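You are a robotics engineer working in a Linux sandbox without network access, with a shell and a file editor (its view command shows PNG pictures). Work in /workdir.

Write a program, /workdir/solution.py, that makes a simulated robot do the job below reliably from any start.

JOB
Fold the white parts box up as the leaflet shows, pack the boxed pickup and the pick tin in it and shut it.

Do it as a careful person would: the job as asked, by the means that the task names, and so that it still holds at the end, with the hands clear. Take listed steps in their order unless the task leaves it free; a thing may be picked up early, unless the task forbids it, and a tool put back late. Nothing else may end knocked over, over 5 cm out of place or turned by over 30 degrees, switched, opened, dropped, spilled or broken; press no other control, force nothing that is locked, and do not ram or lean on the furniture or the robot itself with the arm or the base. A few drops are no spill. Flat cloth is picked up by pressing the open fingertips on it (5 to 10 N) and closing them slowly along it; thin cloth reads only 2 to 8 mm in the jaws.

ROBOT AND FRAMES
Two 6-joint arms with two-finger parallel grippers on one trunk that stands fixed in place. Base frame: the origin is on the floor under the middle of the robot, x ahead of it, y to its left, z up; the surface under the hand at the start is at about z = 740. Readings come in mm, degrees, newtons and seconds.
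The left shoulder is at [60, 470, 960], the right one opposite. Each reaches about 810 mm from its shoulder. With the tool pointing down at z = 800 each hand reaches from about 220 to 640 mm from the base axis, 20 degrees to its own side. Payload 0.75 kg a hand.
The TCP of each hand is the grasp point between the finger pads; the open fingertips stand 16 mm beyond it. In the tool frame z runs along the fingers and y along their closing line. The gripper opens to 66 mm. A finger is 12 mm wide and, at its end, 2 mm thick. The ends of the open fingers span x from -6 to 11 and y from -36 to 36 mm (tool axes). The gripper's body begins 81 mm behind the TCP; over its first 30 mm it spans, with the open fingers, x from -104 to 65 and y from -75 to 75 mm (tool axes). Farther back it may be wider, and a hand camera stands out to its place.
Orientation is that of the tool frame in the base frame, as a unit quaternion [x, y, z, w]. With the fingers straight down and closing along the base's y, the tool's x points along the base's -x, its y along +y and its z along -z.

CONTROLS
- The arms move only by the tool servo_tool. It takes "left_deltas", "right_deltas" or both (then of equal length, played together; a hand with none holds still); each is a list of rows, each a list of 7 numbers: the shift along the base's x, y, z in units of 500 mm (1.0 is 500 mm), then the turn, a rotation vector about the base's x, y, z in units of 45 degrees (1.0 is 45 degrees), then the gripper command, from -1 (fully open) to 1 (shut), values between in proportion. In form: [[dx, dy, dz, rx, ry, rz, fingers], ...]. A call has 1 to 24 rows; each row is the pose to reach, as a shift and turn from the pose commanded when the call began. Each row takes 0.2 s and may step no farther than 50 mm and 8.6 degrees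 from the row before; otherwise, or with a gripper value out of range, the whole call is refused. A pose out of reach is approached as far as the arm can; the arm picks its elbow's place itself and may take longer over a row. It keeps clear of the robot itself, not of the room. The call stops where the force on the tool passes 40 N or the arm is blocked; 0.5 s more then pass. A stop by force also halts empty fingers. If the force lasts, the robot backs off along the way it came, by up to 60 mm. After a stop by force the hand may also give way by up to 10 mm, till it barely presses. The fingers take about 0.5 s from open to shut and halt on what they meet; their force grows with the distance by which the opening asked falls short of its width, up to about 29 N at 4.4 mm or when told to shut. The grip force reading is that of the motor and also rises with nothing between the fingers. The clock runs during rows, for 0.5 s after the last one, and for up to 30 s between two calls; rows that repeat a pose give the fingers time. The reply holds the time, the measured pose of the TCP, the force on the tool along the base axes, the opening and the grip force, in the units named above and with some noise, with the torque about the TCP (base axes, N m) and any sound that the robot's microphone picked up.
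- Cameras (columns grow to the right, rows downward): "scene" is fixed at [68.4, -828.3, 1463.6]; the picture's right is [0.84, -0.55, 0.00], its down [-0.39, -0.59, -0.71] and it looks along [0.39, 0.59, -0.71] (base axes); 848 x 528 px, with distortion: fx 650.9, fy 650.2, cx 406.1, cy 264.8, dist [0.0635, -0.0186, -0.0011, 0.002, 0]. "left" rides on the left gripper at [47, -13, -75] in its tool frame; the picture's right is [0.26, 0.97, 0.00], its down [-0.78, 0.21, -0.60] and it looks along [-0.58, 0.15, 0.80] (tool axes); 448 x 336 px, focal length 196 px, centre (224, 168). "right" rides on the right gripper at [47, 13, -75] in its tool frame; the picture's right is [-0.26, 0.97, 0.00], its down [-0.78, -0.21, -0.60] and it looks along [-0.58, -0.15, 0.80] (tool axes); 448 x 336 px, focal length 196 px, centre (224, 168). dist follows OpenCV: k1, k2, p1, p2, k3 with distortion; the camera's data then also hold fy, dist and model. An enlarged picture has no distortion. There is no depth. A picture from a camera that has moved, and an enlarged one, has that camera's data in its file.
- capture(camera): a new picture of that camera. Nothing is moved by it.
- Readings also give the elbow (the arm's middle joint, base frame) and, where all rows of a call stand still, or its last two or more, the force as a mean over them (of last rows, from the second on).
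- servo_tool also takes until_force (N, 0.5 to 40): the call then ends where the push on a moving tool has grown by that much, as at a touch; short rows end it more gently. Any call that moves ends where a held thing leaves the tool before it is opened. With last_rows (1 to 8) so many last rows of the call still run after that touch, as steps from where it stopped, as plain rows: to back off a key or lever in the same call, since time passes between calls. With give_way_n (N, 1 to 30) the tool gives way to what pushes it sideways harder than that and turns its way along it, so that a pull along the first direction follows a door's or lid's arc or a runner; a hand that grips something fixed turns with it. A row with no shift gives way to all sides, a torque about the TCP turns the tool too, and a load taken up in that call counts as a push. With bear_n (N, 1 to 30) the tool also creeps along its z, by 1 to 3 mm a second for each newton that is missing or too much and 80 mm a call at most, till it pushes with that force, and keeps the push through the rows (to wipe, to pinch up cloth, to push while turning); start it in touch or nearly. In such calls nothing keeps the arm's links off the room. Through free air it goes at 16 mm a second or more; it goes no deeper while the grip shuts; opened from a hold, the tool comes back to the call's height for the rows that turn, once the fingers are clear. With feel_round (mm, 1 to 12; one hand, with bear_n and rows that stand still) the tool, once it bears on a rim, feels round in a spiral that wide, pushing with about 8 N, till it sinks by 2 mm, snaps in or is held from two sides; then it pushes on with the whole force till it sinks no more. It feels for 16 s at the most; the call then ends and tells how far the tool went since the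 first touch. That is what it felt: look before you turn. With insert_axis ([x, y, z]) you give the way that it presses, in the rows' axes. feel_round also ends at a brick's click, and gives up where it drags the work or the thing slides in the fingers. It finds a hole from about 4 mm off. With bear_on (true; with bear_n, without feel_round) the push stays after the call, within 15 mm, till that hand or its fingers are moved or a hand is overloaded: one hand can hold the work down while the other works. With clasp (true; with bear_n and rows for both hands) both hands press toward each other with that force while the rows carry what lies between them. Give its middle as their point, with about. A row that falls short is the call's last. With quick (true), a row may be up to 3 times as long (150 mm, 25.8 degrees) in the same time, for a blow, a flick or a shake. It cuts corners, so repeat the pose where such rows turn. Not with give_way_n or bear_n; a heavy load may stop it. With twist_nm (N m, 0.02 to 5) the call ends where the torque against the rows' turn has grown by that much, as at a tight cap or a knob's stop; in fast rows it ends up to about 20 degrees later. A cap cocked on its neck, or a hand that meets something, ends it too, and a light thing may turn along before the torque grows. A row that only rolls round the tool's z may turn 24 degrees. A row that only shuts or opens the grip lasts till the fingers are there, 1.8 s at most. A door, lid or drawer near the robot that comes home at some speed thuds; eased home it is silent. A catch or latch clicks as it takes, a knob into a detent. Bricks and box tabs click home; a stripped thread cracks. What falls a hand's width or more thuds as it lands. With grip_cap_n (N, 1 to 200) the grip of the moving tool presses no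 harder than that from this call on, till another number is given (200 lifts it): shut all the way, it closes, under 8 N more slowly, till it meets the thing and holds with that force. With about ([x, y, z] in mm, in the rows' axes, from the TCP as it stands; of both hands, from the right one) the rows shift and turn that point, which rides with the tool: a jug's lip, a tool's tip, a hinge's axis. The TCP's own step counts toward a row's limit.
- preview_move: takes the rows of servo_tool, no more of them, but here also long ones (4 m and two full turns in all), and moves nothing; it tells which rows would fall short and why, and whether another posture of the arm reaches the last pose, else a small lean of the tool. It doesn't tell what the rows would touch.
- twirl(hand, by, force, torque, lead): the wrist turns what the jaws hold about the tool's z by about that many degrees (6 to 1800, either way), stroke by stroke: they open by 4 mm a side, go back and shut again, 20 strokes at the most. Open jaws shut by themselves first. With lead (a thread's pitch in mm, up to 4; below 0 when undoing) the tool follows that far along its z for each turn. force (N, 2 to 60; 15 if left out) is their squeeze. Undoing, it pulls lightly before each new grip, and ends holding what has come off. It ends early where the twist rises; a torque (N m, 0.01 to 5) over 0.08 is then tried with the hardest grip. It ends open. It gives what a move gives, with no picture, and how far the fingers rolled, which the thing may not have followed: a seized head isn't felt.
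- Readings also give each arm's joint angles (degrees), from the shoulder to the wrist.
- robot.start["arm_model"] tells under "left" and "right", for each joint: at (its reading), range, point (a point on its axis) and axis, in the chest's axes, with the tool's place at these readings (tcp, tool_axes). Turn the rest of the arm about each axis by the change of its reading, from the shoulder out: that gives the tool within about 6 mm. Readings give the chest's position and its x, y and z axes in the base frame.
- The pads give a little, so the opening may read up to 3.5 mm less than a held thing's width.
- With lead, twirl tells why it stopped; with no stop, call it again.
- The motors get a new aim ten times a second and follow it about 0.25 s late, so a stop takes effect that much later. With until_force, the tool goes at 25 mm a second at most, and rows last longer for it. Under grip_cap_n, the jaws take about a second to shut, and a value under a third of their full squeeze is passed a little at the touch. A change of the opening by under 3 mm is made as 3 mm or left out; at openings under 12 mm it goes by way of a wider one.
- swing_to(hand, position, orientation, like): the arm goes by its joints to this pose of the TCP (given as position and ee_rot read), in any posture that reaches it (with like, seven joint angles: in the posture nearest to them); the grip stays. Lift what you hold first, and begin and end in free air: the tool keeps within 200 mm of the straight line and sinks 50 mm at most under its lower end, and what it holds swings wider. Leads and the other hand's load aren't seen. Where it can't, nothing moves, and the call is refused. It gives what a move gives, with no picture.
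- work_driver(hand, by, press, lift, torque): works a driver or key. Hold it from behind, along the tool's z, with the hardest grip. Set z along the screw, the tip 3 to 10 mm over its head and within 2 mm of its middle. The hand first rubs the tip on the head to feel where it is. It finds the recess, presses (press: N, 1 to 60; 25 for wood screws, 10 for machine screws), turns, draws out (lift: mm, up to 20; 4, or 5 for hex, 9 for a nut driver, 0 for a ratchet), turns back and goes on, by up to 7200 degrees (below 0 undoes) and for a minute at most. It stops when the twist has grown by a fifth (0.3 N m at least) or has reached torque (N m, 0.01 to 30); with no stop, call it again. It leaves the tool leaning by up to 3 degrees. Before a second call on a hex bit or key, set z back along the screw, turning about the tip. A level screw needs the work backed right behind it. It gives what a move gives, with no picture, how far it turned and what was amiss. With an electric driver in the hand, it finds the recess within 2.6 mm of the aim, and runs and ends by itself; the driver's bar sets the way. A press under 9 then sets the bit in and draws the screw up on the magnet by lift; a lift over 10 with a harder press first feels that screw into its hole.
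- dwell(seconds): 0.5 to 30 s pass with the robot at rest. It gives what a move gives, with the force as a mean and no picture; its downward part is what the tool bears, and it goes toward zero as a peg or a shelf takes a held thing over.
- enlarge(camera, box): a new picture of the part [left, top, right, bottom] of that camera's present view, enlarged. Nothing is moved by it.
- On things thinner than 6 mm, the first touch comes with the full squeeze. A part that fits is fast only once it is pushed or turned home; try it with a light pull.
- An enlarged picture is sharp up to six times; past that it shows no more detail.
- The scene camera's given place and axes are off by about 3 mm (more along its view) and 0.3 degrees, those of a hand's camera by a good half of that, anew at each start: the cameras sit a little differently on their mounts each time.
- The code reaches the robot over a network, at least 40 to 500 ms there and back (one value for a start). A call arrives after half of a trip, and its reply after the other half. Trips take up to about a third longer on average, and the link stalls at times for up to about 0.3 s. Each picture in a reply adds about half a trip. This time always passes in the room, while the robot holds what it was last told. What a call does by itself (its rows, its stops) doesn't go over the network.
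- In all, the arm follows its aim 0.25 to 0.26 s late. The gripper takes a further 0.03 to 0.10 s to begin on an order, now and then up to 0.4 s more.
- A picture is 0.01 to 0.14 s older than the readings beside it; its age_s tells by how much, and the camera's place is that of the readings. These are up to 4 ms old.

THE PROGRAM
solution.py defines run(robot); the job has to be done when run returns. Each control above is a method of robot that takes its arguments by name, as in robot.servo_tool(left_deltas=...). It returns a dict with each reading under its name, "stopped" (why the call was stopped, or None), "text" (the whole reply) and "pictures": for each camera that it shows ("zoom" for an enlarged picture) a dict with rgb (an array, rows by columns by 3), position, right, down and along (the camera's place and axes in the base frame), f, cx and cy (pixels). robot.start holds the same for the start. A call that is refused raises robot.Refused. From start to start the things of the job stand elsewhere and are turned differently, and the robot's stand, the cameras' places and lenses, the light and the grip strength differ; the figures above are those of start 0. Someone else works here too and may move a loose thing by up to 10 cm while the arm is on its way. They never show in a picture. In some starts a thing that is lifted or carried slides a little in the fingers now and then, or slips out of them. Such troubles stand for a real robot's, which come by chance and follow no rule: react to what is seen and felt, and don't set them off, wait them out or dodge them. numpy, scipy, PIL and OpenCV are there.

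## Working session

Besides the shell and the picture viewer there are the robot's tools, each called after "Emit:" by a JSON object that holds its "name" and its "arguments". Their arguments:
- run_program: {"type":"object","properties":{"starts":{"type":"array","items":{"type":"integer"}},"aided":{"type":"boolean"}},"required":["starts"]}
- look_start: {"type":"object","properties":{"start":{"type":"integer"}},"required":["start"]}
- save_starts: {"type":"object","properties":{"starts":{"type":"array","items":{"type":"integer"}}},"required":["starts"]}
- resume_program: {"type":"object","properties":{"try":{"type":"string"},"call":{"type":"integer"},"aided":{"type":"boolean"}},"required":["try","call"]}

Start 0 reads:
time: 0.0
left_position: [352.9, 7.7, 1003.8]
left_ee_rot: [0.003, 1.0, 0.006, -0.005]
left_wrist_force: [-0.6, 0.2, -0.5]
left_torque: [0.02, 0.03, 0.01]
left_gripper_width: 65.9
left_grip_force: 0.0
left_joint angles: [57.6, 48.4, 0.0, 24.3, 0.2, 108.2, 57.3]
left_elbow: [201.1, 247.1, 1114.0]
right_position: [430.7, -409.4, 1033.7]
right_ee_rot: [-0.001, 1.0, 0.0, -0.007]
right_wrist_force: [-0.2, 0.1, -0.1]
right_torque: [0.02, 0.04, -0.03]
right_gripper_width: 65.9
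right_grip_force: 0.0
right_joint angles: [9.2, 3.9, 0.0, 90.3, 0.1, 86.6, 9.1]
right_elbow: [139.1, -457.0, 1255.1]
chest position: [0.2, 0.0, 960.1]
chest axes: [[1.0, 0.0, 0.0], [0.0, 1.0, 0.0], [0.0, 0.0, 1.0]]
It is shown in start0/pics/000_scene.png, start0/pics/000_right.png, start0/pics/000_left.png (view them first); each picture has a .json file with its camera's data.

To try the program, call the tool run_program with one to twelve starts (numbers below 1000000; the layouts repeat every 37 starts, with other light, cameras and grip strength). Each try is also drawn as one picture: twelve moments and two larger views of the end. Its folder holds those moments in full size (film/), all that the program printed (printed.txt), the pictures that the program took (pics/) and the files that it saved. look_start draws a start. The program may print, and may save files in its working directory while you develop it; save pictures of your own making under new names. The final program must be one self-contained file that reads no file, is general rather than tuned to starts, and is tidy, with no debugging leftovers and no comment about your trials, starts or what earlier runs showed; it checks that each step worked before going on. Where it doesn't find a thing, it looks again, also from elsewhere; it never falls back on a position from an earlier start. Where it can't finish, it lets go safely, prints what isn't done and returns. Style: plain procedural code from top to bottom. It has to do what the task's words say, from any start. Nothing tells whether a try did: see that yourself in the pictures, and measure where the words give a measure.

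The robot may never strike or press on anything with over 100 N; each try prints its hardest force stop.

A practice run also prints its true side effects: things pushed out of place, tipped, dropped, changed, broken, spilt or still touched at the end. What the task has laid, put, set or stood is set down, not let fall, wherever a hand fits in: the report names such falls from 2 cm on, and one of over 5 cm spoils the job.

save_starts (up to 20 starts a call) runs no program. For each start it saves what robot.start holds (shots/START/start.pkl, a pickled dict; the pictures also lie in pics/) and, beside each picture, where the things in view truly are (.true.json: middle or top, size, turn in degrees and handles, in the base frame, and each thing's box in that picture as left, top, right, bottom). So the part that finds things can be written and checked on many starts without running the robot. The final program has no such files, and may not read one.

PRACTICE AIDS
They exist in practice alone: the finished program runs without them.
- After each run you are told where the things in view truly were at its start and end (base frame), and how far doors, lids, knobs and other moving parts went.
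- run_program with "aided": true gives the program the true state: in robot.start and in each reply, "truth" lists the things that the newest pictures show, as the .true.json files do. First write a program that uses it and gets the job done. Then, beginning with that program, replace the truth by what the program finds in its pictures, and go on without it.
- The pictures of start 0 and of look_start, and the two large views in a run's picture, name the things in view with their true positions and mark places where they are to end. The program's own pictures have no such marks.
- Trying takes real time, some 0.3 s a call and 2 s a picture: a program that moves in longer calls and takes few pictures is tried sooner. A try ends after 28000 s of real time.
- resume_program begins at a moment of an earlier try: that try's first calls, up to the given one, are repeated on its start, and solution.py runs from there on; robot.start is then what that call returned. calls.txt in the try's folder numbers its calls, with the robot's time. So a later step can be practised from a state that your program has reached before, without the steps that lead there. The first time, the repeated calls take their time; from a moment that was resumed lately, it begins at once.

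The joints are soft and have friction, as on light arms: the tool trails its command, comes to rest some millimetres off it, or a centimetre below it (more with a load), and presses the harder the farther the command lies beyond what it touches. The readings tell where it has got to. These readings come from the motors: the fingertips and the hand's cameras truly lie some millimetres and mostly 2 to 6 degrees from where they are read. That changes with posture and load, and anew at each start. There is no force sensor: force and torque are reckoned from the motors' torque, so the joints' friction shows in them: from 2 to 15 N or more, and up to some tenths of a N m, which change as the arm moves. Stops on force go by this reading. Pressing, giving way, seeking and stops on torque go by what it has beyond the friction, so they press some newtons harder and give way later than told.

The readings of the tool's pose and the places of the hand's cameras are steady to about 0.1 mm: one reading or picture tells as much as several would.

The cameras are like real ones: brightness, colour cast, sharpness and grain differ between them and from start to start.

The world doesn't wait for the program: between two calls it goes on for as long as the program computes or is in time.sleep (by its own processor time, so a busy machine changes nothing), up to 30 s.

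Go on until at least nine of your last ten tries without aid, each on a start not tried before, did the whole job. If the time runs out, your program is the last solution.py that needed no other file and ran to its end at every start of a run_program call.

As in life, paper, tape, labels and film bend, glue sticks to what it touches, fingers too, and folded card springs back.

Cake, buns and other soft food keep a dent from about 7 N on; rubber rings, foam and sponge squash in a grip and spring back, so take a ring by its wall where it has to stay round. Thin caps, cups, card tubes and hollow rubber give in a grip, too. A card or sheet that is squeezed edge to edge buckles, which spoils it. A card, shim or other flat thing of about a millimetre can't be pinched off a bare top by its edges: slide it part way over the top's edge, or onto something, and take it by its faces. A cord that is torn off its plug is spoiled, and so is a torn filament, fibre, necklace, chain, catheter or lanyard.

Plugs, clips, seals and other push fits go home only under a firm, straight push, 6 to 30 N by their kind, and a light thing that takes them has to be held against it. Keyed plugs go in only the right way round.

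```bash
cd /workdir; ls -laR . | head -50; for f in start0/pics/*.json; do echo $f; cat $f; echo; done; nproc; free -g; python3 -c "import cv2, scipy, numpy; print(cv2.__version__, scipy.__version__, numpy.__version__)"
```

```text
.:
total 16
drwxr-xr-x  4 agent agent 4096 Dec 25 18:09 .
drwxr-xr-x 22 root  root  4096 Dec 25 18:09 ..
drwxr-xr-x  2 agent agent 4096 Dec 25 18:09 pics
drwxr-xr-x  3 agent agent 4096 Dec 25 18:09 start0

./pics:
total 8
drwxr-xr-x 2 agent agent 4096 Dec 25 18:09 .
drwxr-xr-x 4 agent agent 4096 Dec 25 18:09 ..

./start0:
total 12
drwxr-xr-x 3 agent agent 4096 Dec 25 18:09 .
drwxr-xr-x 4 agent agent 4096 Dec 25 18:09 ..
drwxr-xr-x 2 agent agent 4096 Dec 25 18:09 pics

./start0/pics:
total 1060
drwxr-xr-x 2 agent agent   4096 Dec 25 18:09 .
drwxr-xr-x 3 agent agent   4096 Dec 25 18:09 ..
-rw-r--r-- 1 agent agent    194 Jan  1  1970 000_left.json
-rw-r--r-- 1 agent agent 245036 Jan  1  1970 000_left.png
-rw-r--r-- 1 agent agent    197 Jan  1  1970 000_right.json
-rw-r--r-- 1 agent agent 241869 Jan  1  1970 000_right.png
-rw-r--r-- 1 agent agent    274 Jan  1  1970 000_scene.json
-rw-r--r-- 1 agent agent 573153 Jan  1  1970 000_scene.png
start0/pics/000_left.json
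{"position": [307.0, -4.6, 1079.5], "right": [-0.2511, 0.9678, 0.0137], "down": [0.7829, 0.1948, 0.5908], "along": [0.5692, 0.1592, -0.8067], "f": 196.4, "cx": 224.0, "cy": 168.0, "age_s": 0.04}
start0/pics/000_right.json
{"position": [384.6, -397.2, 1109.4], "right": [0.254, 0.9672, -0.0055], "down": [0.7846, -0.2028, 0.586], "along": [0.5657, -0.1532, -0.8103], "f": 196.4, "cx": 224.0, "cy": 168.0, "age_s": 0.039}
start0/pics/000_scene.json
{"position": [68.4, -828.3, 1463.6], "right": [0.8353, -0.5498, 0.0], "down": [-0.3891, -0.5911, -0.7065], "along": [0.3885, 0.5902, -0.7077], "f": 650.9, "cx": 406.1, "cy": 264.8, "fy": 650.2, "dist": [0.0635, -0.0186, -0.0011, 0.002, 0], "model": "radial", "age_s": 0.057}
2
               total        used        free      shared  buff/cache   available
Mem:               3           0           3           0           0           3
Swap:              0           0           0
4.12.0 1.16.1 2.3.5
```

View /workdir/start0/pics/000_scene.png

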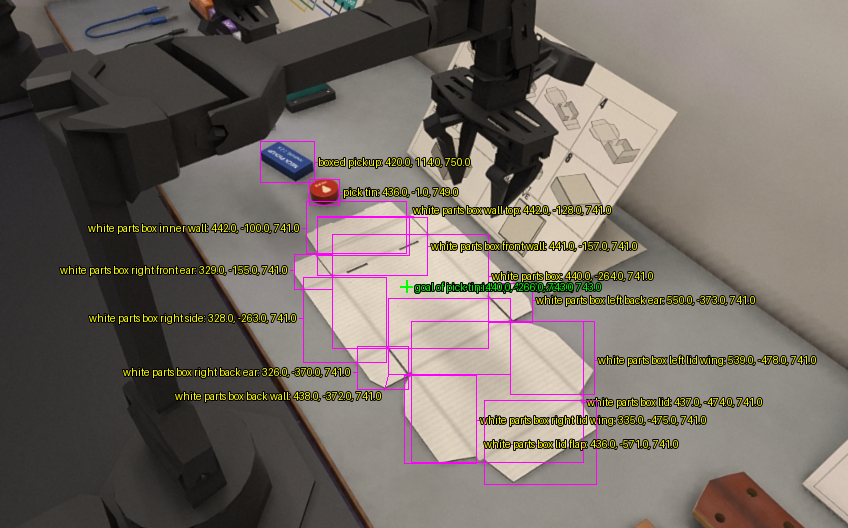

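View /workdir/start0/pics/000_right.png

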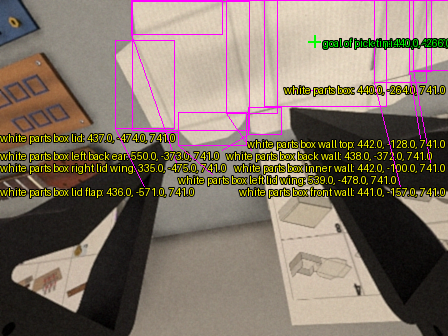

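View /workdir/start0/pics/000_left.png

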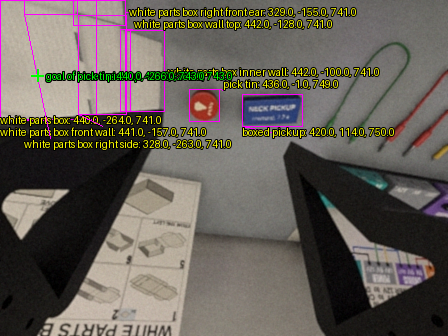

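Emit:
{"name": "save_starts", "arguments": {"starts": [0,1,2,3,4,5,6,7,8,9,10,11,12,13,14,15,16,17,18,19]}}

```text
shots/0: start.pkl, pics/000_scene.true.json, pics/000_right.true.json, pics/000_left.true.json
shots/1: start.pkl, pics/000_scene.true.json, pics/000_right.true.json, pics/000_left.true.json
shots/2: start.pkl, pics/000_scene.true.json, pics/000_right.true.json, pics/000_left.true.json
shots/3: start.pkl, pics/000_scene.true.json, pics/000_right.true.json, pics/000_left.true.json
shots/4: start.pkl, pics/000_scene.true.json, pics/000_right.true.json, pics/000_left.true.json
shots/5: start.pkl, pics/000_scene.true.json, pics/000_right.true.json, pics/000_left.true.json
shots/6: start.pkl, pics/000_scene.true.json, pics/000_right.true.json, pics/000_left.true.json
shots/7: start.pkl, pics/000_scene.true.json, pics/000_right.true.json, pics/000_left.true.json
shots/8: start.pkl, pics/000_scene.true.json, pics/000_right.true.json, pics/000_left.true.json
shots/9: start.pkl, pics/000_scene.true.json, pics/000_right.true.json, pics/000_left.true.json
shots/10: start.pkl, pics/000_scene.true.json, pics/000_right.true.json, pics/000_left.true.json
shots/11: start.pkl, pics/000_scene.true.json, pics/000_right.true.json, pics/000_left.true.json
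shots/12: start.pkl, pics/000_scene.true.json, pics/000_right.true.json, pics/000_left.true.json
shots/13: start.pkl, pics/000_scene.true.json, pics/000_right.true.json, pics/000_left.true.json
shots/14: start.pkl, pics/000_scene.true.json, pics/000_right.true.json, pics/000_left.true.json
shots/15: start.pkl, pics/000_scene.true.json, pics/000_right.true.json, pics/000_left.true.json
shots/16: start.pkl, pics/000_scene.true.json, pics/000_right.true.json, pics/000_left.true.json
shots/17: start.pkl, pics/000_scene.true.json, pics/000_right.true.json, pics/000_left.true.json
shots/18: start.pkl, pics/000_scene.true.json, pics/000_right.true.json, pics/000_left.true.json
shots/19: start.pkl, pics/000_scene.true.json, pics/000_right.true.json, pics/000_left.true.json
```

```bash
cd /workdir; ls -R shots | head -30; cat shots/0/pics/*scene*.true.json
```

```text
shots:
0
1
10
11
12
13
14
15
16
17
18
19
2
3
4
5
6
7
8
9

shots/0:
pics
start.pkl

shots/0/pics:
000_left.json
000_left.png
000_left.true.json
{"time_s": 0.0, "things": [{"name": "white parts box", "centre": [440.0, -264.0, 741.0], "size": [173.0, 163.0, 3.0], "yaw": 179.0, "tilt": 0, "foot_top_z": [740.0, 743.0], "box": [332, 234, 488, 348]}, {"name": "boxed pickup", "centre": [420.0, 114.0, 750.0], "size": [95.0, 45.0, 21.0], "yaw": 105.0, "tilt": 0, "foot_top_z": [740.0, 761.0], "box": [260, 141, 314, 182]}, {"name": "white parts box inside", "top": [440.0, -266.0, 743.0], "size": [146.0, 126.0], "yaw": 179.0}, {"name": "pick tin", "centre": [436.0, -1.0, 749.0], "size": [50.0, 50.0, 19.0], "yaw": -179.0, "tilt": 0, "foot_top_z": [740.0, 759.0], "box": [309, 179, 339, 205]}, {"name": "white parts box back wall", "centre": [438.0, -372.0, 741.0], "moves": "turns", "axis": [-1.0, 0.01, 0.0], "pivot": [439.0, -346.0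, 741.0], "now": -0.0, "shut_open": [90.0, 0.0], "box": [388, 298, 510, 374]}, {"name": "white parts box inner wall", "centre": [442.0, -100.0, 741.0], "handles": [[442.0, -83.0, 741.0]], "moves": "turns", "axis": [1.0, -0.01, 0.0], "pivot": [442.0, -125.0, 741.0], "now": -0.0, "shut_open": [90.0, 0.0], "box": [306, 201, 406, 253]}, {"name": "white parts box lid", "centre": [437.0, -474.0, 741.0], "moves": "turns", "axis": [-1.0, 0.01, 0.0], "pivot": [438.0, -397.0, 741.0], "now": 0.0, "shut_open": [90.0, 0.0], "box": [411, 321, 583, 462]}, {"name": "white parts box wall top", "centre": [442.0, -128.0, 741.0], "moves": "turns", "axis": [1.0, -0.01, 0.0], "pivot": [442.0, -132.0, 741.0], "now": -0.0, "shut_open": [90.0, 0.0], "box": [317, 216, 409, 255]}, {"name": "white parts box right front ear", "centre": [329.0, -155.0, 741.0], "handles": [[334.0, -133.0, 741.0]], "moves": "turns", "axis": [1.0, -0.01, 0.0], "pivot": [328.0, -185.0, 741.0], "now": -0.0, "shut_open": [90.0, 0.0], "box": [294, 254, 332, 289]}, {"name": "white parts box right back ear", "centre": [326.0, -370.0, 741.0], "handles": [[330.0, -392.0, 741.0]], "moves": "turns", "axis": [-1.0, 0.01, 0.0], "pivot": [326.0, -341.0, 741.0], "now": 0.0, "shut_open": [90.0, 0.0], "box": [357, 346, 408, 389]}, {"name": "white parts box right lid wing", "centre": [335.0, -475.0, 741.0], "handles": [[320.0, -487.0, 741.0]], "moves": "turns", "axis": [0.01, 1.0, 0.0], "pivot": [355.0, -473.0, 741.0], "now": 0.0, "shut_open": [90.0, 0.0], "box": [404, 375, 476, 463]}, {"name": "white parts box left back ear", "centre": [550.0, -373.0, 741.0], "handles": [[540.0, -394.0, 741.0]], "moves": "turns", "axis": [-1.0, 0.01, 0.0], "pivot": [552.0, -344.0, 741.0], "now": 0.0, "shut_open": [90.0, 0.0], "box": [488, 283, 532, 322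]}, {"name": "white parts box left lid wing", "centre": [539.0, -478.0, 741.0], "handles": [[554.0, -490.0, 741.0]], "moves": "turns", "axis": [-0.01, -1.0, 0.0], "pivot": [519.0, -475.0, 741.0], "now": 0.0, "shut_open": [90.0, 0.0], "box": [510, 321, 594, 394]}, {"name": "white parts box front wall", "centre": [441.0, -157.0, 741.0], "moves": "turns", "axis": [1.0, -0.01, 0.0], "pivot": [441.0, -183.0, 741.0], "now": -0.0, "shut_open": [90.0, 0.0], "box": [317, 217, 427, 275]}, {"name": "white parts box lid flap", "centre": [436.0, -571.0, 741.0], "handles": [[436.0, -585.0, 741.0]], "moves": "turns", "axis": [-1.0, 0.01, 0.0], "pivot": [436.0, -550.0, 741.0], "now": 0.0, "shut_open": [90.0, 0.0], "box": [484, 400, 596, 484]}, {"name": "white parts box right side", "centre": [328.0, -263.0, 741.0], "moves": "turns", "axis": [0.01, 1.0, 0.0], "pivot": [353.0, -263.0, 741.0], "now": 0.0, "shut_open": [90.0, 0.0], "box": [303, 277, 386, 362]}]}
```

```bash
cd /workdir; python3 - <<'E'
import json,pickle,numpy as np
for s in range(20):
    T={}
    for c in ['scene','left','right']:
        for t in json.load(open(f'shots/{s}/pics/000_{c}.true.json'))['things']:
            T[t['name']]=t
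    b=T['white parts box']
    print(s,b['centre'],b['size'],b['yaw'],[ (T[n]['centre'],T[n]['size'],T[n]['yaw']) for n in ['boxed pickup','pick tin'] if n in T], [n for n in T if 'white' not in n and n not in ['boxed pickup','pick tin']])
d=pickle.load(open('shots/0/start.pkl','rb'))
for k,v in d.items():
    if k!='pictures': print(k,v)
print(d['pictures']['scene'].keys())
E
```

```text
0 [440.0, -264.0, 741.0] [173.0, 163.0, 3.0] 179.0 [([420.0, 114.0, 750.0], [95.0, 45.0, 21.0], 105.0), ([436.0, -1.0, 749.0], [50.0, 50.0, 19.0], -179.0)] []
1 [272.0, -65.0, 741.0] [173.0, 163.0, 3.0] -168.0 [([474.0, 171.0, 750.0], [95.0, 45.0, 21.0], 11.0), ([357.0, 183.0, 749.0], [50.0, 50.0, 19.0], 129.0)] ['green power plug', 'green power lead', 'red jack plug']
2 [472.0, -159.0, 741.0] [173.0, 163.0, 3.0] 171.0 [([593.0, 163.0, 750.0], [95.0, 45.0, 21.0], 171.0), ([315.0, 100.0, 749.0], [50.0, 50.0, 19.0], -12.0)] ['green power plug', 'green power lead']
3 [468.0, -123.0, 741.0] [173.0, 163.0, 3.0] 176.0 [([490.0, 247.0, 750.0], [95.0, 45.0, 21.0], 40.0), ([615.0, 80.0, 749.0], [50.0, 50.0, 19.0], -16.0)] ['green power lead', 'green power plug']
4 [328.0, -105.0, 741.0] [173.0, 163.0, 3.0] 172.0 [([554.0, 213.0, 750.0], [95.0, 45.0, 21.0], -171.0), ([377.0, 276.0, 749.0], [50.0, 50.0, 19.0], -58.0)] ['green power plug', 'green power lead']
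5 [448.0, -93.0, 741.0] [173.0, 163.0, 3.0] 163.0 [([469.0, 239.0, 750.0], [95.0, 45.0, 21.0], 166.0), ([315.0, 116.0, 749.0], [50.0, 50.0, 19.0], 7.0)] ['green power plug', 'green power lead']
6 [381.0, -161.0, 741.0] [173.0, 163.0, 3.0] -148.0 [([424.0, 248.0, 750.0], [95.0, 45.0, 21.0], -179.0), ([406.0, 114.0, 749.0], [50.0, 50.0, 19.0], 8.0)] ['green power plug', 'green power lead']
7 [448.0, 31.0, 741.0] [173.0, 163.0, 3.0] -169.0 [([570.0, 201.0, 750.0], [95.0, 45.0, 21.0], 137.0), ([297.0, 316.0, 749.0], [50.0, 50.0, 19.0], 88.0)] ['green power plug', 'green power lead', 'red jack plug']
8 [423.0, -282.0, 741.0] [173.0, 163.0, 3.0] 169.0 [([350.0, 32.0, 750.0], [95.0, 45.0, 21.0], 159.0), ([304.0, -63.0, 749.0], [50.0, 50.0, 19.0], -84.0)] ['green power plug', 'green power lead']
9 [406.0, -213.0, 741.0] [173.0, 163.0, 3.0] -171.0 [([608.0, 135.0, 750.0], [95.0, 45.0, 21.0], -8.0), ([423.0, 111.0, 749.0], [50.0, 50.0, 19.0], -96.0)] []
10 [404.0, -153.0, 741.0] [173.0, 163.0, 3.0] -150.0 [([451.0, 82.0, 750.0], [95.0, 45.0, 21.0], 46.0), ([447.0, 220.0, 749.0], [50.0, 50.0, 19.0], 73.0)] ['green power plug', 'green power lead']
11 [427.0, -110.0, 741.0] [173.0, 163.0, 3.0] -163.0 [([354.0, 241.0, 750.0], [95.0, 45.0, 21.0], 93.0), ([515.0, 115.0, 749.0], [50.0, 50.0, 19.0], -13.0)] []
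12 [425.0, -79.0, 741.0] [173.0, 163.0, 3.0] -175.0 [([501.0, 188.0, 750.0], [95.0, 45.0, 21.0], -14.0), ([392.0, 169.0, 749.0], [50.0, 50.0, 19.0], -171.0)] ['green power lead']
13 [442.0, -96.0, 741.0] [173.0, 163.0, 3.0] -178.0 [([490.0, 226.0, 750.0], [95.0, 45.0, 21.0], 31.0), ([384.0, 149.0, 749.0], [50.0, 50.0, 19.0], 83.0)] ['green power lead', 'green power plug']
14 [358.0, -42.0, 741.0] [173.0, 163.0, 3.0] -149.0 [([363.0, 201.0, 750.0], [95.0, 45.0, 21.0], -108.0), ([317.0, 329.0, 749.0], [50.0, 50.0, 19.0], -109.0)] ['green power plug', 'green power lead']
15 [343.0, -58.0, 741.0] [173.0, 163.0, 3.0] 164.0 [([329.0, 306.0, 750.0], [95.0, 45.0, 21.0], 89.0), ([270.0, 151.0, 749.0], [50.0, 50.0, 19.0], 55.0)] ['green power plug']
16 [352.0, -209.0, 741.0] [173.0, 163.0, 3.0] 167.0 [([461.0, 70.0, 750.0], [95.0, 45.0, 21.0], -19.0), ([493.0, 163.0, 749.0], [50.0, 50.0, 19.0], -167.0)] ['leaflet', 'green power plug']
17 [412.0, -92.0, 741.0] [173.0, 163.0, 3.0] 153.0 [([351.0, 157.0, 750.0], [95.0, 45.0, 21.0], -21.0), ([486.0, 217.0, 749.0], [50.0, 50.0, 19.0], 53.0)] ['green power lead', 'green power plug']
18 [368.0, -14.0, 741.0] [173.0, 163.0, 3.0] -155.0 [([524.0, 282.0, 750.0], [95.0, 45.0, 21.0], 83.0), ([403.0, 273.0, 749.0], [50.0, 50.0, 19.0], 145.0)] ['green power plug', 'green power lead']
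19 [463.0, -67.0, 741.0] [173.0, 163.0, 3.0] 174.0 [([417.0, 208.0, 750.0], [95.0, 45.0, 21.0], -131.0), ([347.0, 106.0, 749.0], [50.0, 50.0, 19.0], -173.0)] ['green power lead']
stopped None
text time: 0.0
left_position: [352.9, 7.7, 1003.8]
left_ee_rot: [0.003, 1.0, 0.006, -0.005]
left_wrist_force: [-0.6, 0.2, -0.5]
left_torque: [0.02, 0.03, 0.01]
left_gripper_width: 65.9
left_grip_force: 0.0
left_joint angles: [57.6, 48.4, 0.0, 24.3, 0.2, 108.2, 57.3]
left_elbow: [201.1, 247.1, 1114.0]
right_position: [430.7, -409.4, 1033.7]
right_ee_rot: [-0.001, 1.0, 0.0, -0.007]
right_wrist_force: [-0.2, 0.1, -0.1]
right_torque: [0.02, 0.04, -0.03]
right_gripper_width: 65.9
right_grip_force: 0.0
right_joint angles: [9.2, 3.9, 0.0, 90.3, 0.1, 86.6, 9.1]
right_elbow: [139.1, -457.0, 1255.1]
chest position: [0.2, 0.0, 960.1]
chest axes: [[1.0, 0.0, 0.0], [0.0, 1.0, 0.0], [0.0, 0.0, 1.0]]
time 0.0
left_position [352.9, 7.7, 1003.8]
left_ee_rot [0.003, 1.0, 0.006, -0.005]
left_wrist_force [-0.6, 0.2, -0.5]
left_torque [0.02, 0.03, 0.01]
left_gripper_width 65.9
left_grip_force 0.0
left_joint angles [57.6, 48.4, 0.0, 24.3, 0.2, 108.2, 57.3]
left_elbow [201.1, 247.1, 1114.0]
right_position [430.7, -409.4, 1033.7]
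right_ee_rot [-0.001, 1.0, 0.0, -0.007]
right_wrist_force [-0.2, 0.1, -0.1]
right_torque [0.02, 0.04, -0.03]
right_gripper_width 65.9
right_grip_force 0.0
right_joint angles [9.2, 3.9, 0.0, 90.3, 0.1, 86.6, 9.1]
right_elbow [139.1, -457.0, 1255.1]
chest position [0.2, 0.0, 960.1]
chest axes [[1.0, 0.0, 0.0], [0.0, 1.0, 0.0], [0.0, 0.0, 1.0]]
arm_model {'left': {'at': [57.62, 48.44, 0.0, 24.29, 0.16, 108.21, 57.32], 'range': [[-175.0, 175.0], [-104.0, 70.0], [0.0, 0.0], [2.0, 178.0], [-175.0, 175.0], [-105.0, 126.0], [-175.0, 175.0]], 'point': [[60.0, 470.0, -48.1], [60.0, 470.0, 0.0], [60.0, 470.0, 0.0], [201.4, 247.1, 154.5], [303.7, 85.8, 213.8], [354.8, 5.1, 243.5], [353.6, 6.4, 138.8]], 'axis': [[0.0, 0.0, -1.0], [0.8445, 0.5356, 0.0], [0.0, 0.0, 0.0], [0.8445, 0.5356, 0.0], [-0.5114, 0.8064, -0.2969], [0.8449, 0.5348, -0.0027], [0.0111, -0.0124, 0.9999]], 'slides': [False, False, False, False, False, False, False], 'tcp': [352.7, 7.6, 43.8], 'tool_axes': [[-0.9999, 0.0053, 0.0104], [0.0054, 0.9999, 0.0124], [-0.0103, 0.0124, -0.9999]]}, 'right': {'at': [9.22, 3.86, 0.0, 90.35, 0.09, 86.65, 9.08], 'range': [[-175.0, 175.0], [-104.0, 70.0], [0.0, 0.0], [2.0, 178.0], [-175.0, 175.0], [-105.0, 126.0], [-175.0, 175.0]], 'point': [[60.0, -470.0, -48.0], [60.0, -470.0, 0.0], [60.0, -470.0, 0.0], [138.6, -457.2, 295.3], [335.4, -425.3, 280.7], [433.9, -409.3, 273.3], [432.3, -409.4, 168.6]], 'axis': [[0.0, 0.0, 1.0], [-0.1602, 0.9871, 0.0], [0.0, 0.0, 0.0], [-0.1602, 0.9871, 0.0], [0.9844, 0.1598, -0.0733], [-0.1601, 0.9871, 0.0016], [-0.0149, -0.0008, -0.9999]], 'slides': [False, False, False, False, False, False, False], 'tcp': [431.0, -409.5, 73.6], 'tool_axes': [[-0.9999, -0.0015, 0.0141], [-0.0015, 1.0, -0.0008], [-0.0141, -0.0008, -0.9999]]}}
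dict_keys(['position', 'right', 'down', 'along', 'f', 'cx', 'cy', 'fy', 'dist', 'model', 'age_s', 'rgb'])
```

```bash
cd /workdir; python3 - <<'E'
from PIL import Image
W,H=848,528
for k in range(2):
    im=Image.new('RGB',(W*2,H*3))
    for i in range(6):
        im.paste(Image.open(f'shots/{k*6+i}/pics/000_scene.png'),((i%2)*W,(i//2)*H))
    im.save(f'/tmp/m{k}.png')
E
```

```text
(no output)
```

View /tmp/m0.png

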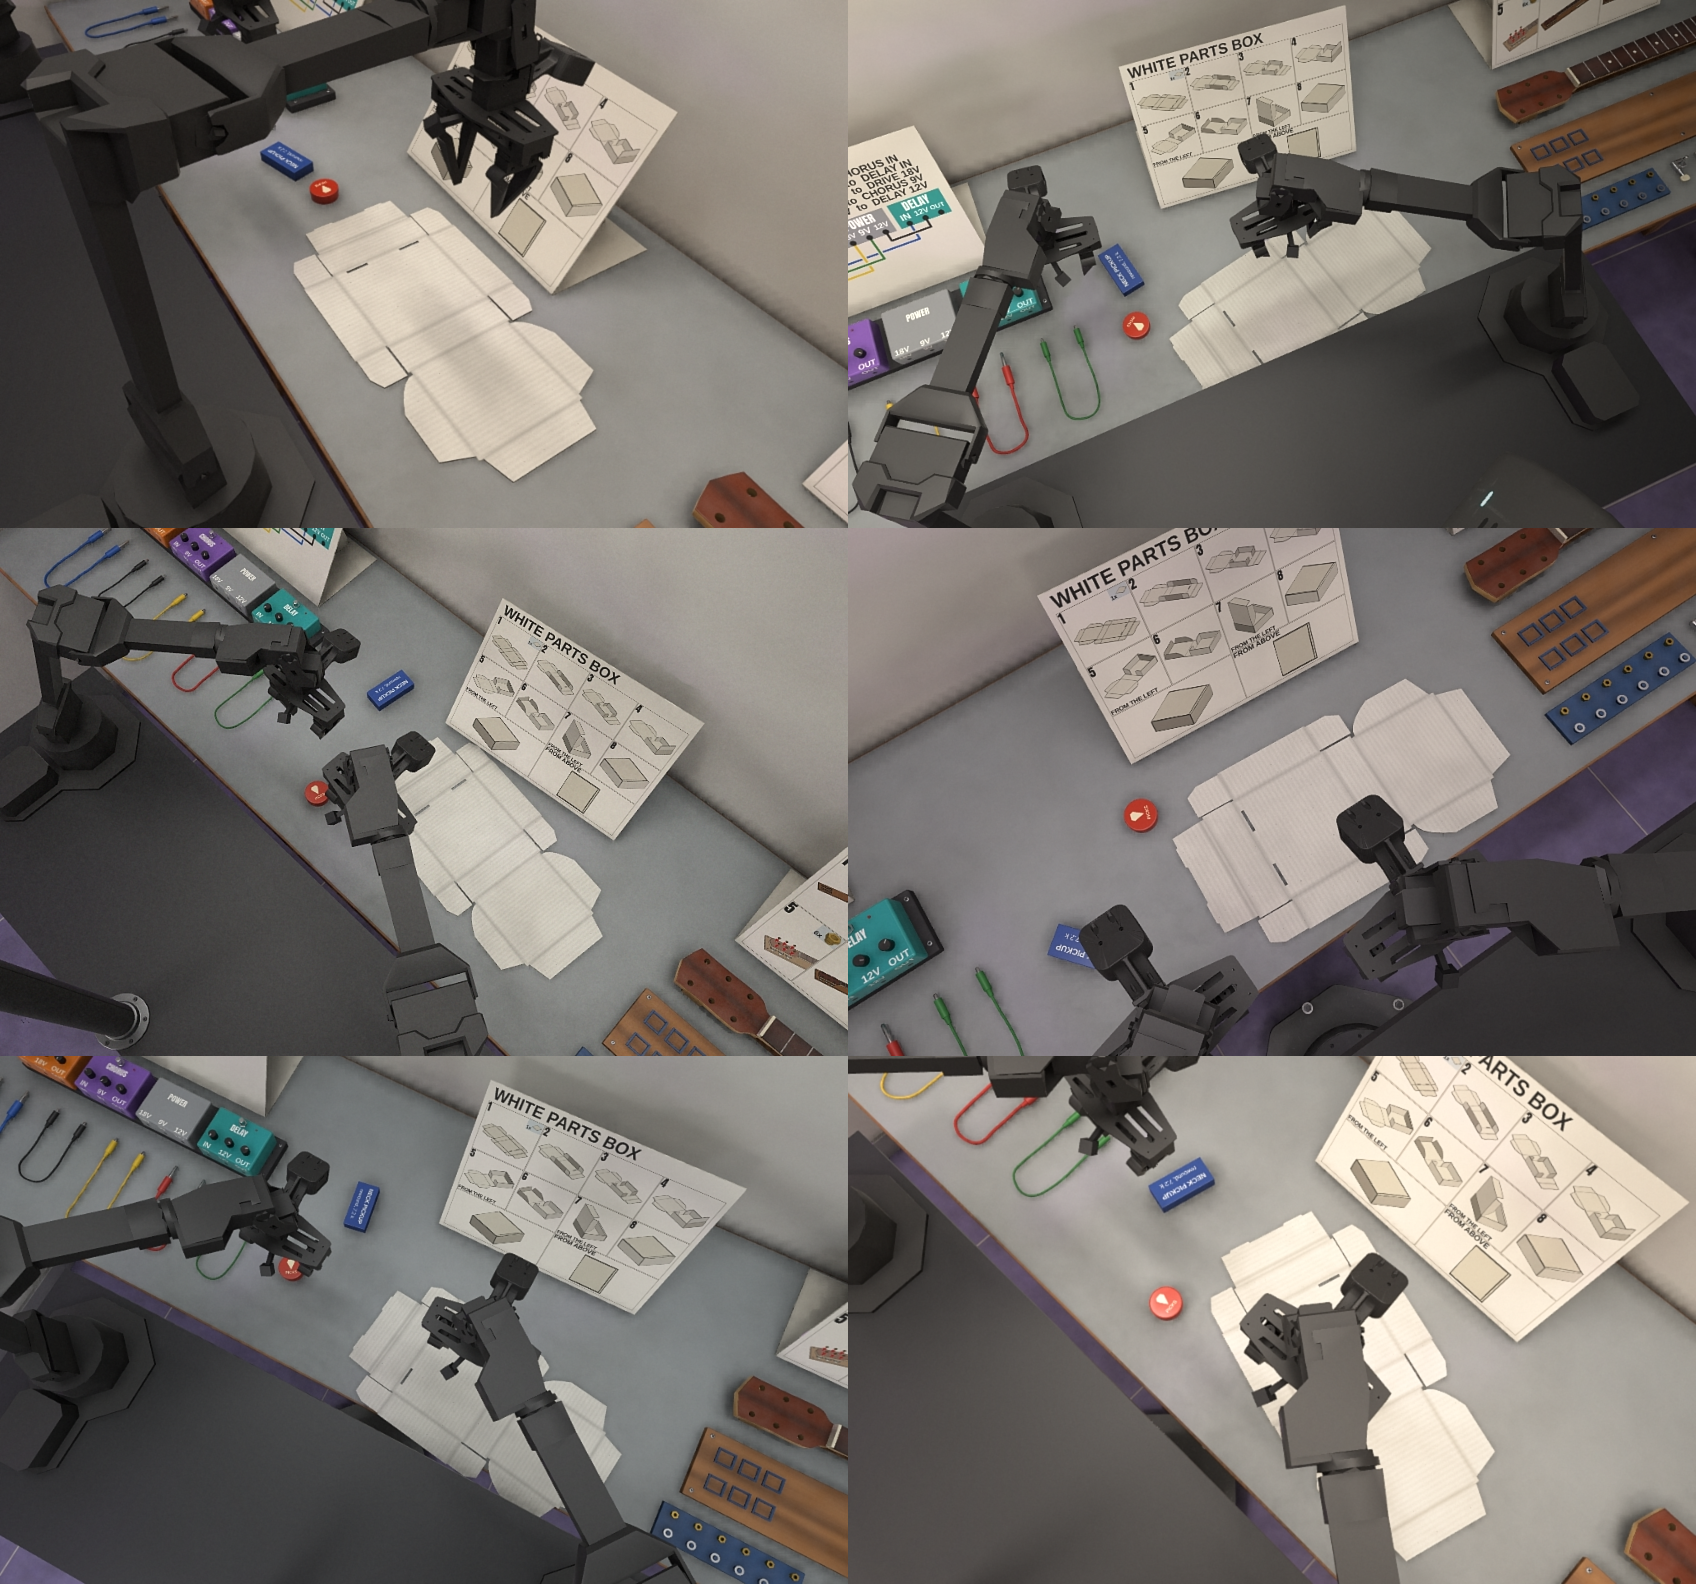

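```bash
cd /workdir; cat > solution.py <<'E'
import numpy as np
from PIL import Image
def run(robot):
    for i,b in enumerate([[430,10,760,260],[440,30,600,150],[560,40,730,160],[430,100,600,220],[550,120,730,260],[340,200,640,480]]):
        r=robot.enlarge(camera='scene',box=b)
        print(r['text'])
        z=r['pictures']['zoom']
        print({k:v for k,v in z.items() if k!='rgb'}, z['rgb'].shape)
        Image.fromarray(z['rgb']).save(f'z{i}.png')
E
```

```text
(no output)
```

Emit:
{"name": "run_program", "arguments": {"starts": [4], "aided": true}}

```text
start 4: the program ran to its end; ended at 5 s after 6 calls; force stops 0; side effects: none; picture: runs/002_start4/film.png
truly, at the start (base frame, mm): white parts box middle [328.0, -105.0, 741.0], turned 172.0 degrees; boxed pickup middle [554.0, 213.0, 750.0], turned -171.0 degrees; white parts box inside top [328.0, -107.0, 743.0], turned 172.0 degrees; pick tin middle [377.0, 276.0, 749.0], turned -58.0 degrees; white parts box inner wall middle [351.0, 58.0, 741.0], turned to -0.0 degrees (shut 90.0, open 0.0); white parts box left side middle [439.0, -121.0, 741.0], turned to 0.0 degrees (shut 90.0, open 0.0); white parts box front wall middle [343.0, 1.0, 741.0], turned to -0.0 degrees (shut 90.0, open 0.0); white parts box back wall middle [312.0, -212.0, 741.0], turned to -0.0 degrees (shut 90.0, open 0.0); green power plug middle [433.0, 388.0, 745.0], turned -90.0 degrees; white parts box right side middle [217.0, -89.0, 741.0], turned to -0.0 degrees (shut 90.0, open 0.0); white parts box wall top middle [347.0, 29.0, 741.0], turned to -0.0 degrees (shut 90.0, open 0.0); white parts box left front ear middle [454.0, -15.0, 741.0], turned to -0.0 degrees (shut 90.0, open 0.0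); white parts box left back ear middle [423.0, -227.0, 741.0], turned to 0.0 degrees (shut 90.0, open 0.0); green power lead middle [340.0, 421.0, 743.0]; white parts box right front ear middle [232.0, 17.0, 741.0], turned to -0.0 degrees (shut 90.0, open 0.0); white parts box right back ear middle [202.0, -195.0, 741.0], turned to 0.0 degrees (shut 90.0, open 0.0)
truly, at the end (base frame, mm): white parts box middle [328.0, -105.0, 741.0], turned 172.0 degrees; boxed pickup middle [554.0, 213.0, 750.0], turned -171.0 degrees; white parts box inside top [328.0, -107.0, 743.0], turned 172.0 degrees; pick tin middle [377.0, 276.0, 749.0], turned -58.0 degrees; white parts box inner wall middle [351.0, 58.0, 741.0], turned to -0.0 degrees (shut 90.0, open 0.0); white parts box left side middle [439.0, -121.0, 741.0], turned to 0.0 degrees (shut 90.0, open 0.0); white parts box front wall middle [343.0, 1.0, 741.0], turned to -0.0 degrees (shut 90.0, open 0.0); white parts box back wall middle [312.0, -212.0, 741.0], turned to -0.0 degrees (shut 90.0, open 0.0); green power plug middle [433.0, 388.0, 745.0], turned -90.0 degrees; white parts box right side middle [217.0, -89.0, 741.0], turned to -0.0 degrees (shut 90.0, open 0.0); white parts box wall top middle [347.0, 29.0, 741.0], turned to -0.0 degrees (shut 90.0, open 0.0); white parts box left front ear middle [454.0, -15.0, 741.0], turned to -0.0 degrees (shut 90.0, open 0.0); white parts box left back ear middle [423.0, -227.0, 741.0], turned to 0.0 degrees (shut 90.0, open 0.0); green power lead middle [340.0, 421.0, 743.0]; white parts box right front ear middle [232.0, 17.0, 741.0], turned to -0.0 degrees (shut 90.0, open 0.0); white parts box right back ear middle [202.0, -195.0, 741.0], turned to 0.0 degrees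 (shut 90.0, open 0.0)
truly, parts that move: white parts box inner wall turns from 90 (shut) to 0 (open) degrees: -0 at the start, -0 to -0 on the way, -0 at the end; white parts box left side turns from 90 (shut) to 0 (open) degrees: 0 at the start, 0 to 0 on the way, 0 at the end; white parts box front wall turns from 90 (shut) to 0 (open) degrees: -0 at the start, -0 to -0 on the way, -0 at the end; white parts box back wall turns from 90 (shut) to 0 (open) degrees: -0 at the start, -0 to -0 on the way, -0 at the end; white parts box right side turns from 90 (shut) to 0 (open) degrees: -0 at the start, -0 to -0 on the way, -0 at the end; white parts box wall top turns from 90 (shut) to 0 (open) degrees: -0 at the start, -0 to -0 on the way, -0 at the end; white parts box left front ear turns from 90 (shut) to 0 (open) degrees: -0 at the start, -0 to -0 on the way, -0 at the end; white parts box left back ear turns from 90 (shut) to 0 (open) degrees: 0 at the start, 0 to 0 on the way, 0 at the end
2.13 times; it has an f, cx and cy of its own
{'position': array([ 195.9,  -79.7, 1768.6]), 'right': array([ 0.458, -0.889,  0.   ]), 'down': array([-0.8707, -0.4485, -0.2019]), 'along': array([ 0.1795,  0.0925, -0.9794]), 'f': 1146.5, 'cx': 31.4, 'cy': 536.2, 'age_s': 0.052} (527, 848, 3)
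4.44 times; it has an f, cx and cy of its own
{'position': array([ 195.9,  -79.7, 1768.6]), 'right': array([ 0.458, -0.889,  0.   ]), 'down': array([-0.8707, -0.4485, -0.2019]), 'along': array([ 0.1795,  0.0925, -0.9794]), 'f': 2386.4, 'cx': -75.1, 'cy': 1030.3, 'age_s': 0.023} (527, 848, 3)
4.43 times; it has an f, cx and cy of its own
{'position': array([ 195.9,  -79.7, 1768.6]), 'right': array([ 0.458, -0.889,  0.   ]), 'down': array([-0.8707, -0.4485, -0.2019]), 'along': array([ 0.1795,  0.0925, -0.9794]), 'f': 2378.3, 'cx': -609.5, 'cy': 979.0, 'age_s': 0.052} (527, 848, 3)
4.41 times; it has an f, cx and cy of its own
{'position': array([ 195.9,  -79.7, 1768.6]), 'right': array([ 0.458, -0.889,  0.   ]), 'down': array([-0.8707, -0.4485, -0.2019]), 'along': array([ 0.1795,  0.0925, -0.9794]), 'f': 2368.5, 'cx': -51.2, 'cy': 722.2, 'age_s': 0.053} (527, 848, 3)
3.79 times; it has an f, cx and cy of its own
{'position': array([ 195.9,  -79.7, 1768.6]), 'right': array([ 0.458, -0.889,  0.   ]), 'down': array([-0.8707, -0.4485, -0.2019]), 'along': array([ 0.1795,  0.0925, -0.9794]), 'f': 2037.4, 'cx': -446.1, 'cy': 543.6, 'age_s': 0.035} (527, 848, 3)
1.89 times; it has an f, cx and cy of its own
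{'position': array([ 195.9,  -79.7, 1768.6]), 'right': array([ 0.458, -0.889,  0.   ]), 'down': array([-0.8707, -0.4485, -0.2019]), 'along': array([ 0.1795,  0.0925, -0.9794]), 'f': 1017.0, 'cx': 268.2, 'cy': 122.4, 'age_s': 0.053} (527, 848, 3)
```

```bash
cd /workdir; ls -R runs; cat runs/002_start4/calls.txt
```

```text
runs:
002_start4

runs/002_start4:
calls.txt
film
film.png
pics
printed.txt
solution.py
z0.png
z1.png
z2.png
z3.png
z4.png
z5.png

runs/002_start4/film:
00_0s.png
01_0s.png
02_0s.png
03_0s.png
04_0s.png
05_0s.png
06_5s.png
07_5s.png
08_5s.png
09_5s.png
10_5s.png
11_5s.png

runs/002_start4/pics:
000_left.json
000_left.png
000_right.json
000_right.png
000_scene.json
000_scene.png
001_zoom.json
001_zoom.png
002_zoom.json
002_zoom.png
003_zoom.json
003_zoom.png
004_zoom.json
004_zoom.png
005_zoom.json
005_zoom.png
006_zoom.json
006_zoom.png
1 0.3 s enlarge
2 1.3 s enlarge
3 2.2 s enlarge
4 3.0 s enlarge
5 4.0 s enlarge
6 4.8 s enlarge
```

View /workdir/runs/002_start4/z0.png

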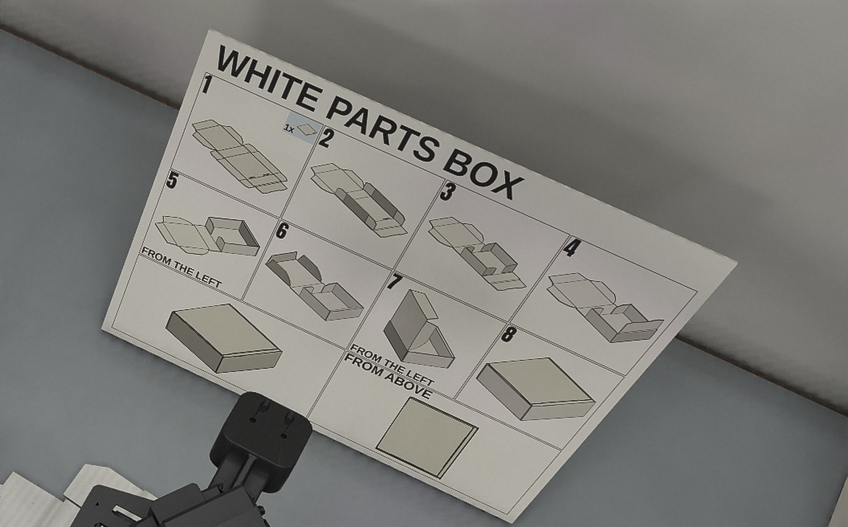

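View /workdir/runs/002_start4/z1.png

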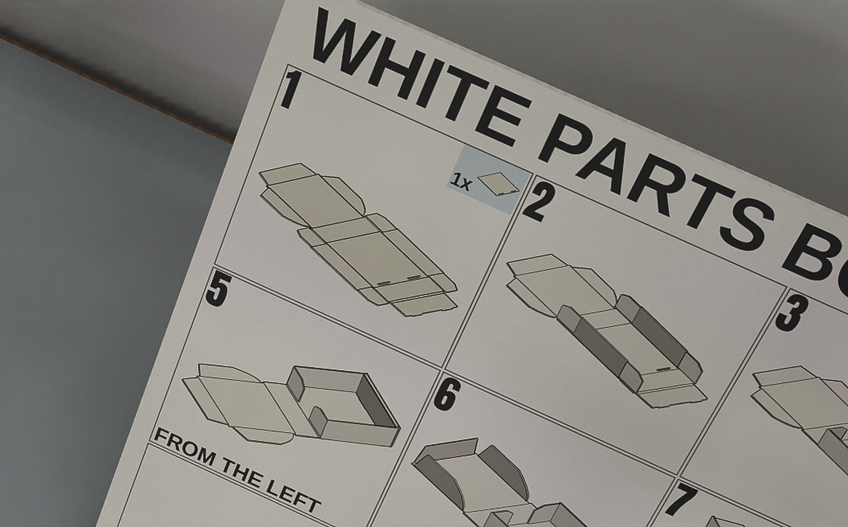

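View /workdir/runs/002_start4/z2.png

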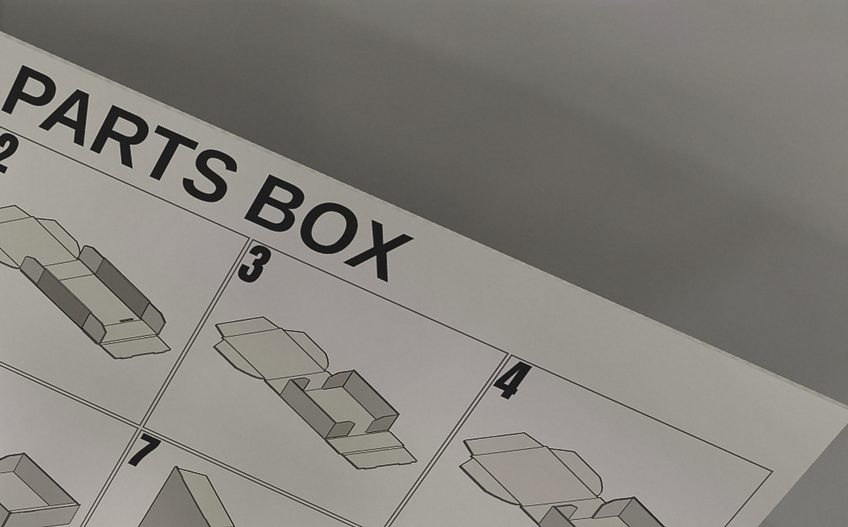

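View /workdir/runs/002_start4/film.png

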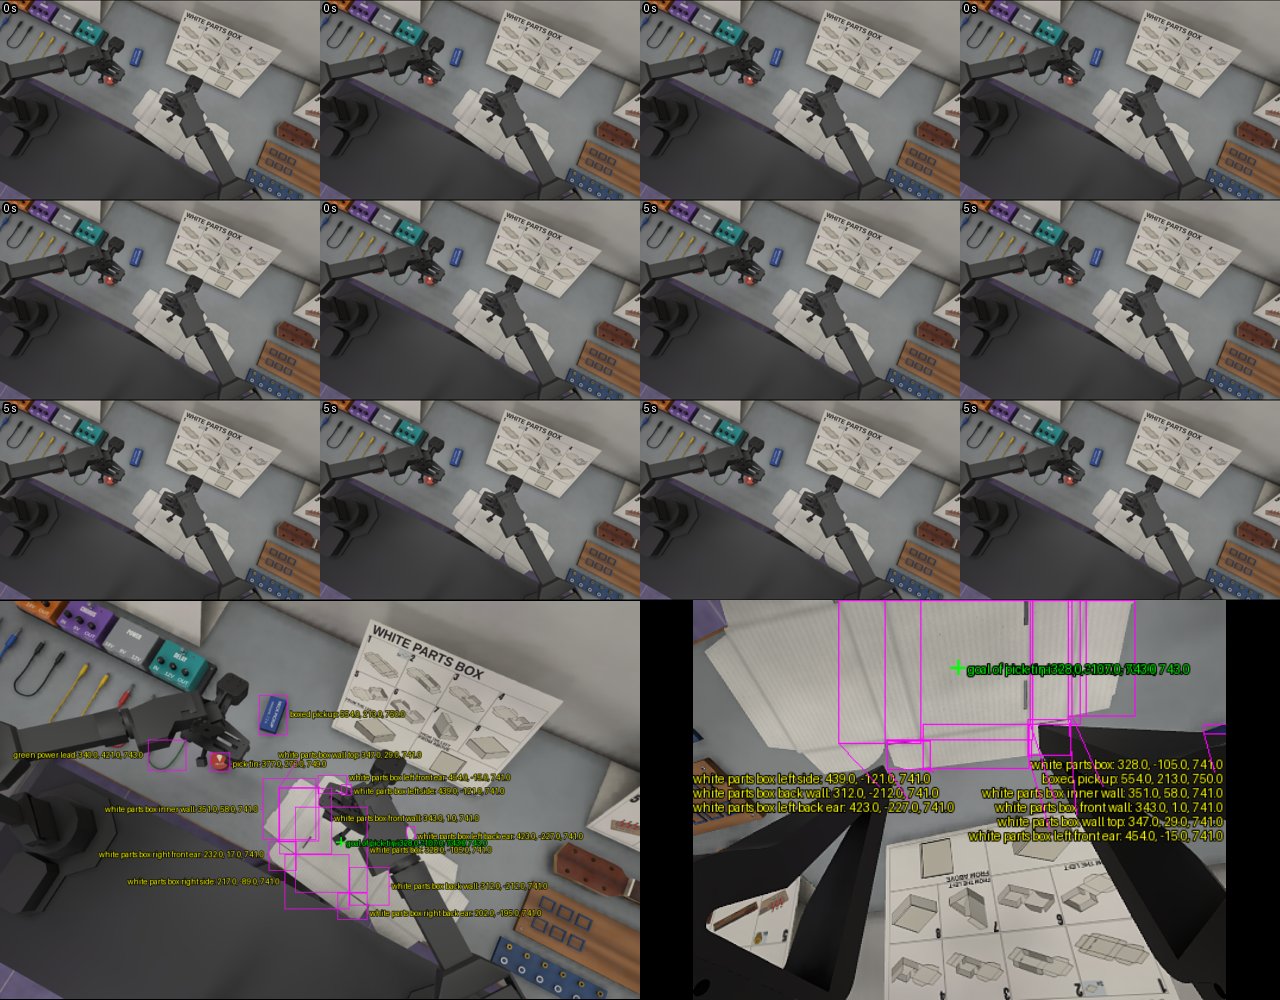

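```bash
cd /workdir; cat > solution.py <<'E'
import numpy as np
from PIL import Image
def run(robot):
    r=robot.swing_to(hand='right',position=[300,-520,1050],orientation=[0,1,0,0])
    print(r['text'])
    for i,b in enumerate([[215,20,375,140],[340,-0,500,110],[240,100,400,230],[360,60,520,190],[300,130,680,430],[310,220,470,420],[480,130,680,330]]):
        r=robot.enlarge(camera='scene',box=b)
        z=r['pictures']['zoom']
        Image.fromarray(z['rgb']).save(f'z{i}.png')
    print(r['text'])
    print(r.keys())
    r=robot.servo_tool(right_deltas=[[0,0,0,0,0,0,1]]*4)
    print(r['text'])
    print(r.keys(), r['pictures'].keys())
    print(r['truth'])
E
```

```text
(no output)
```

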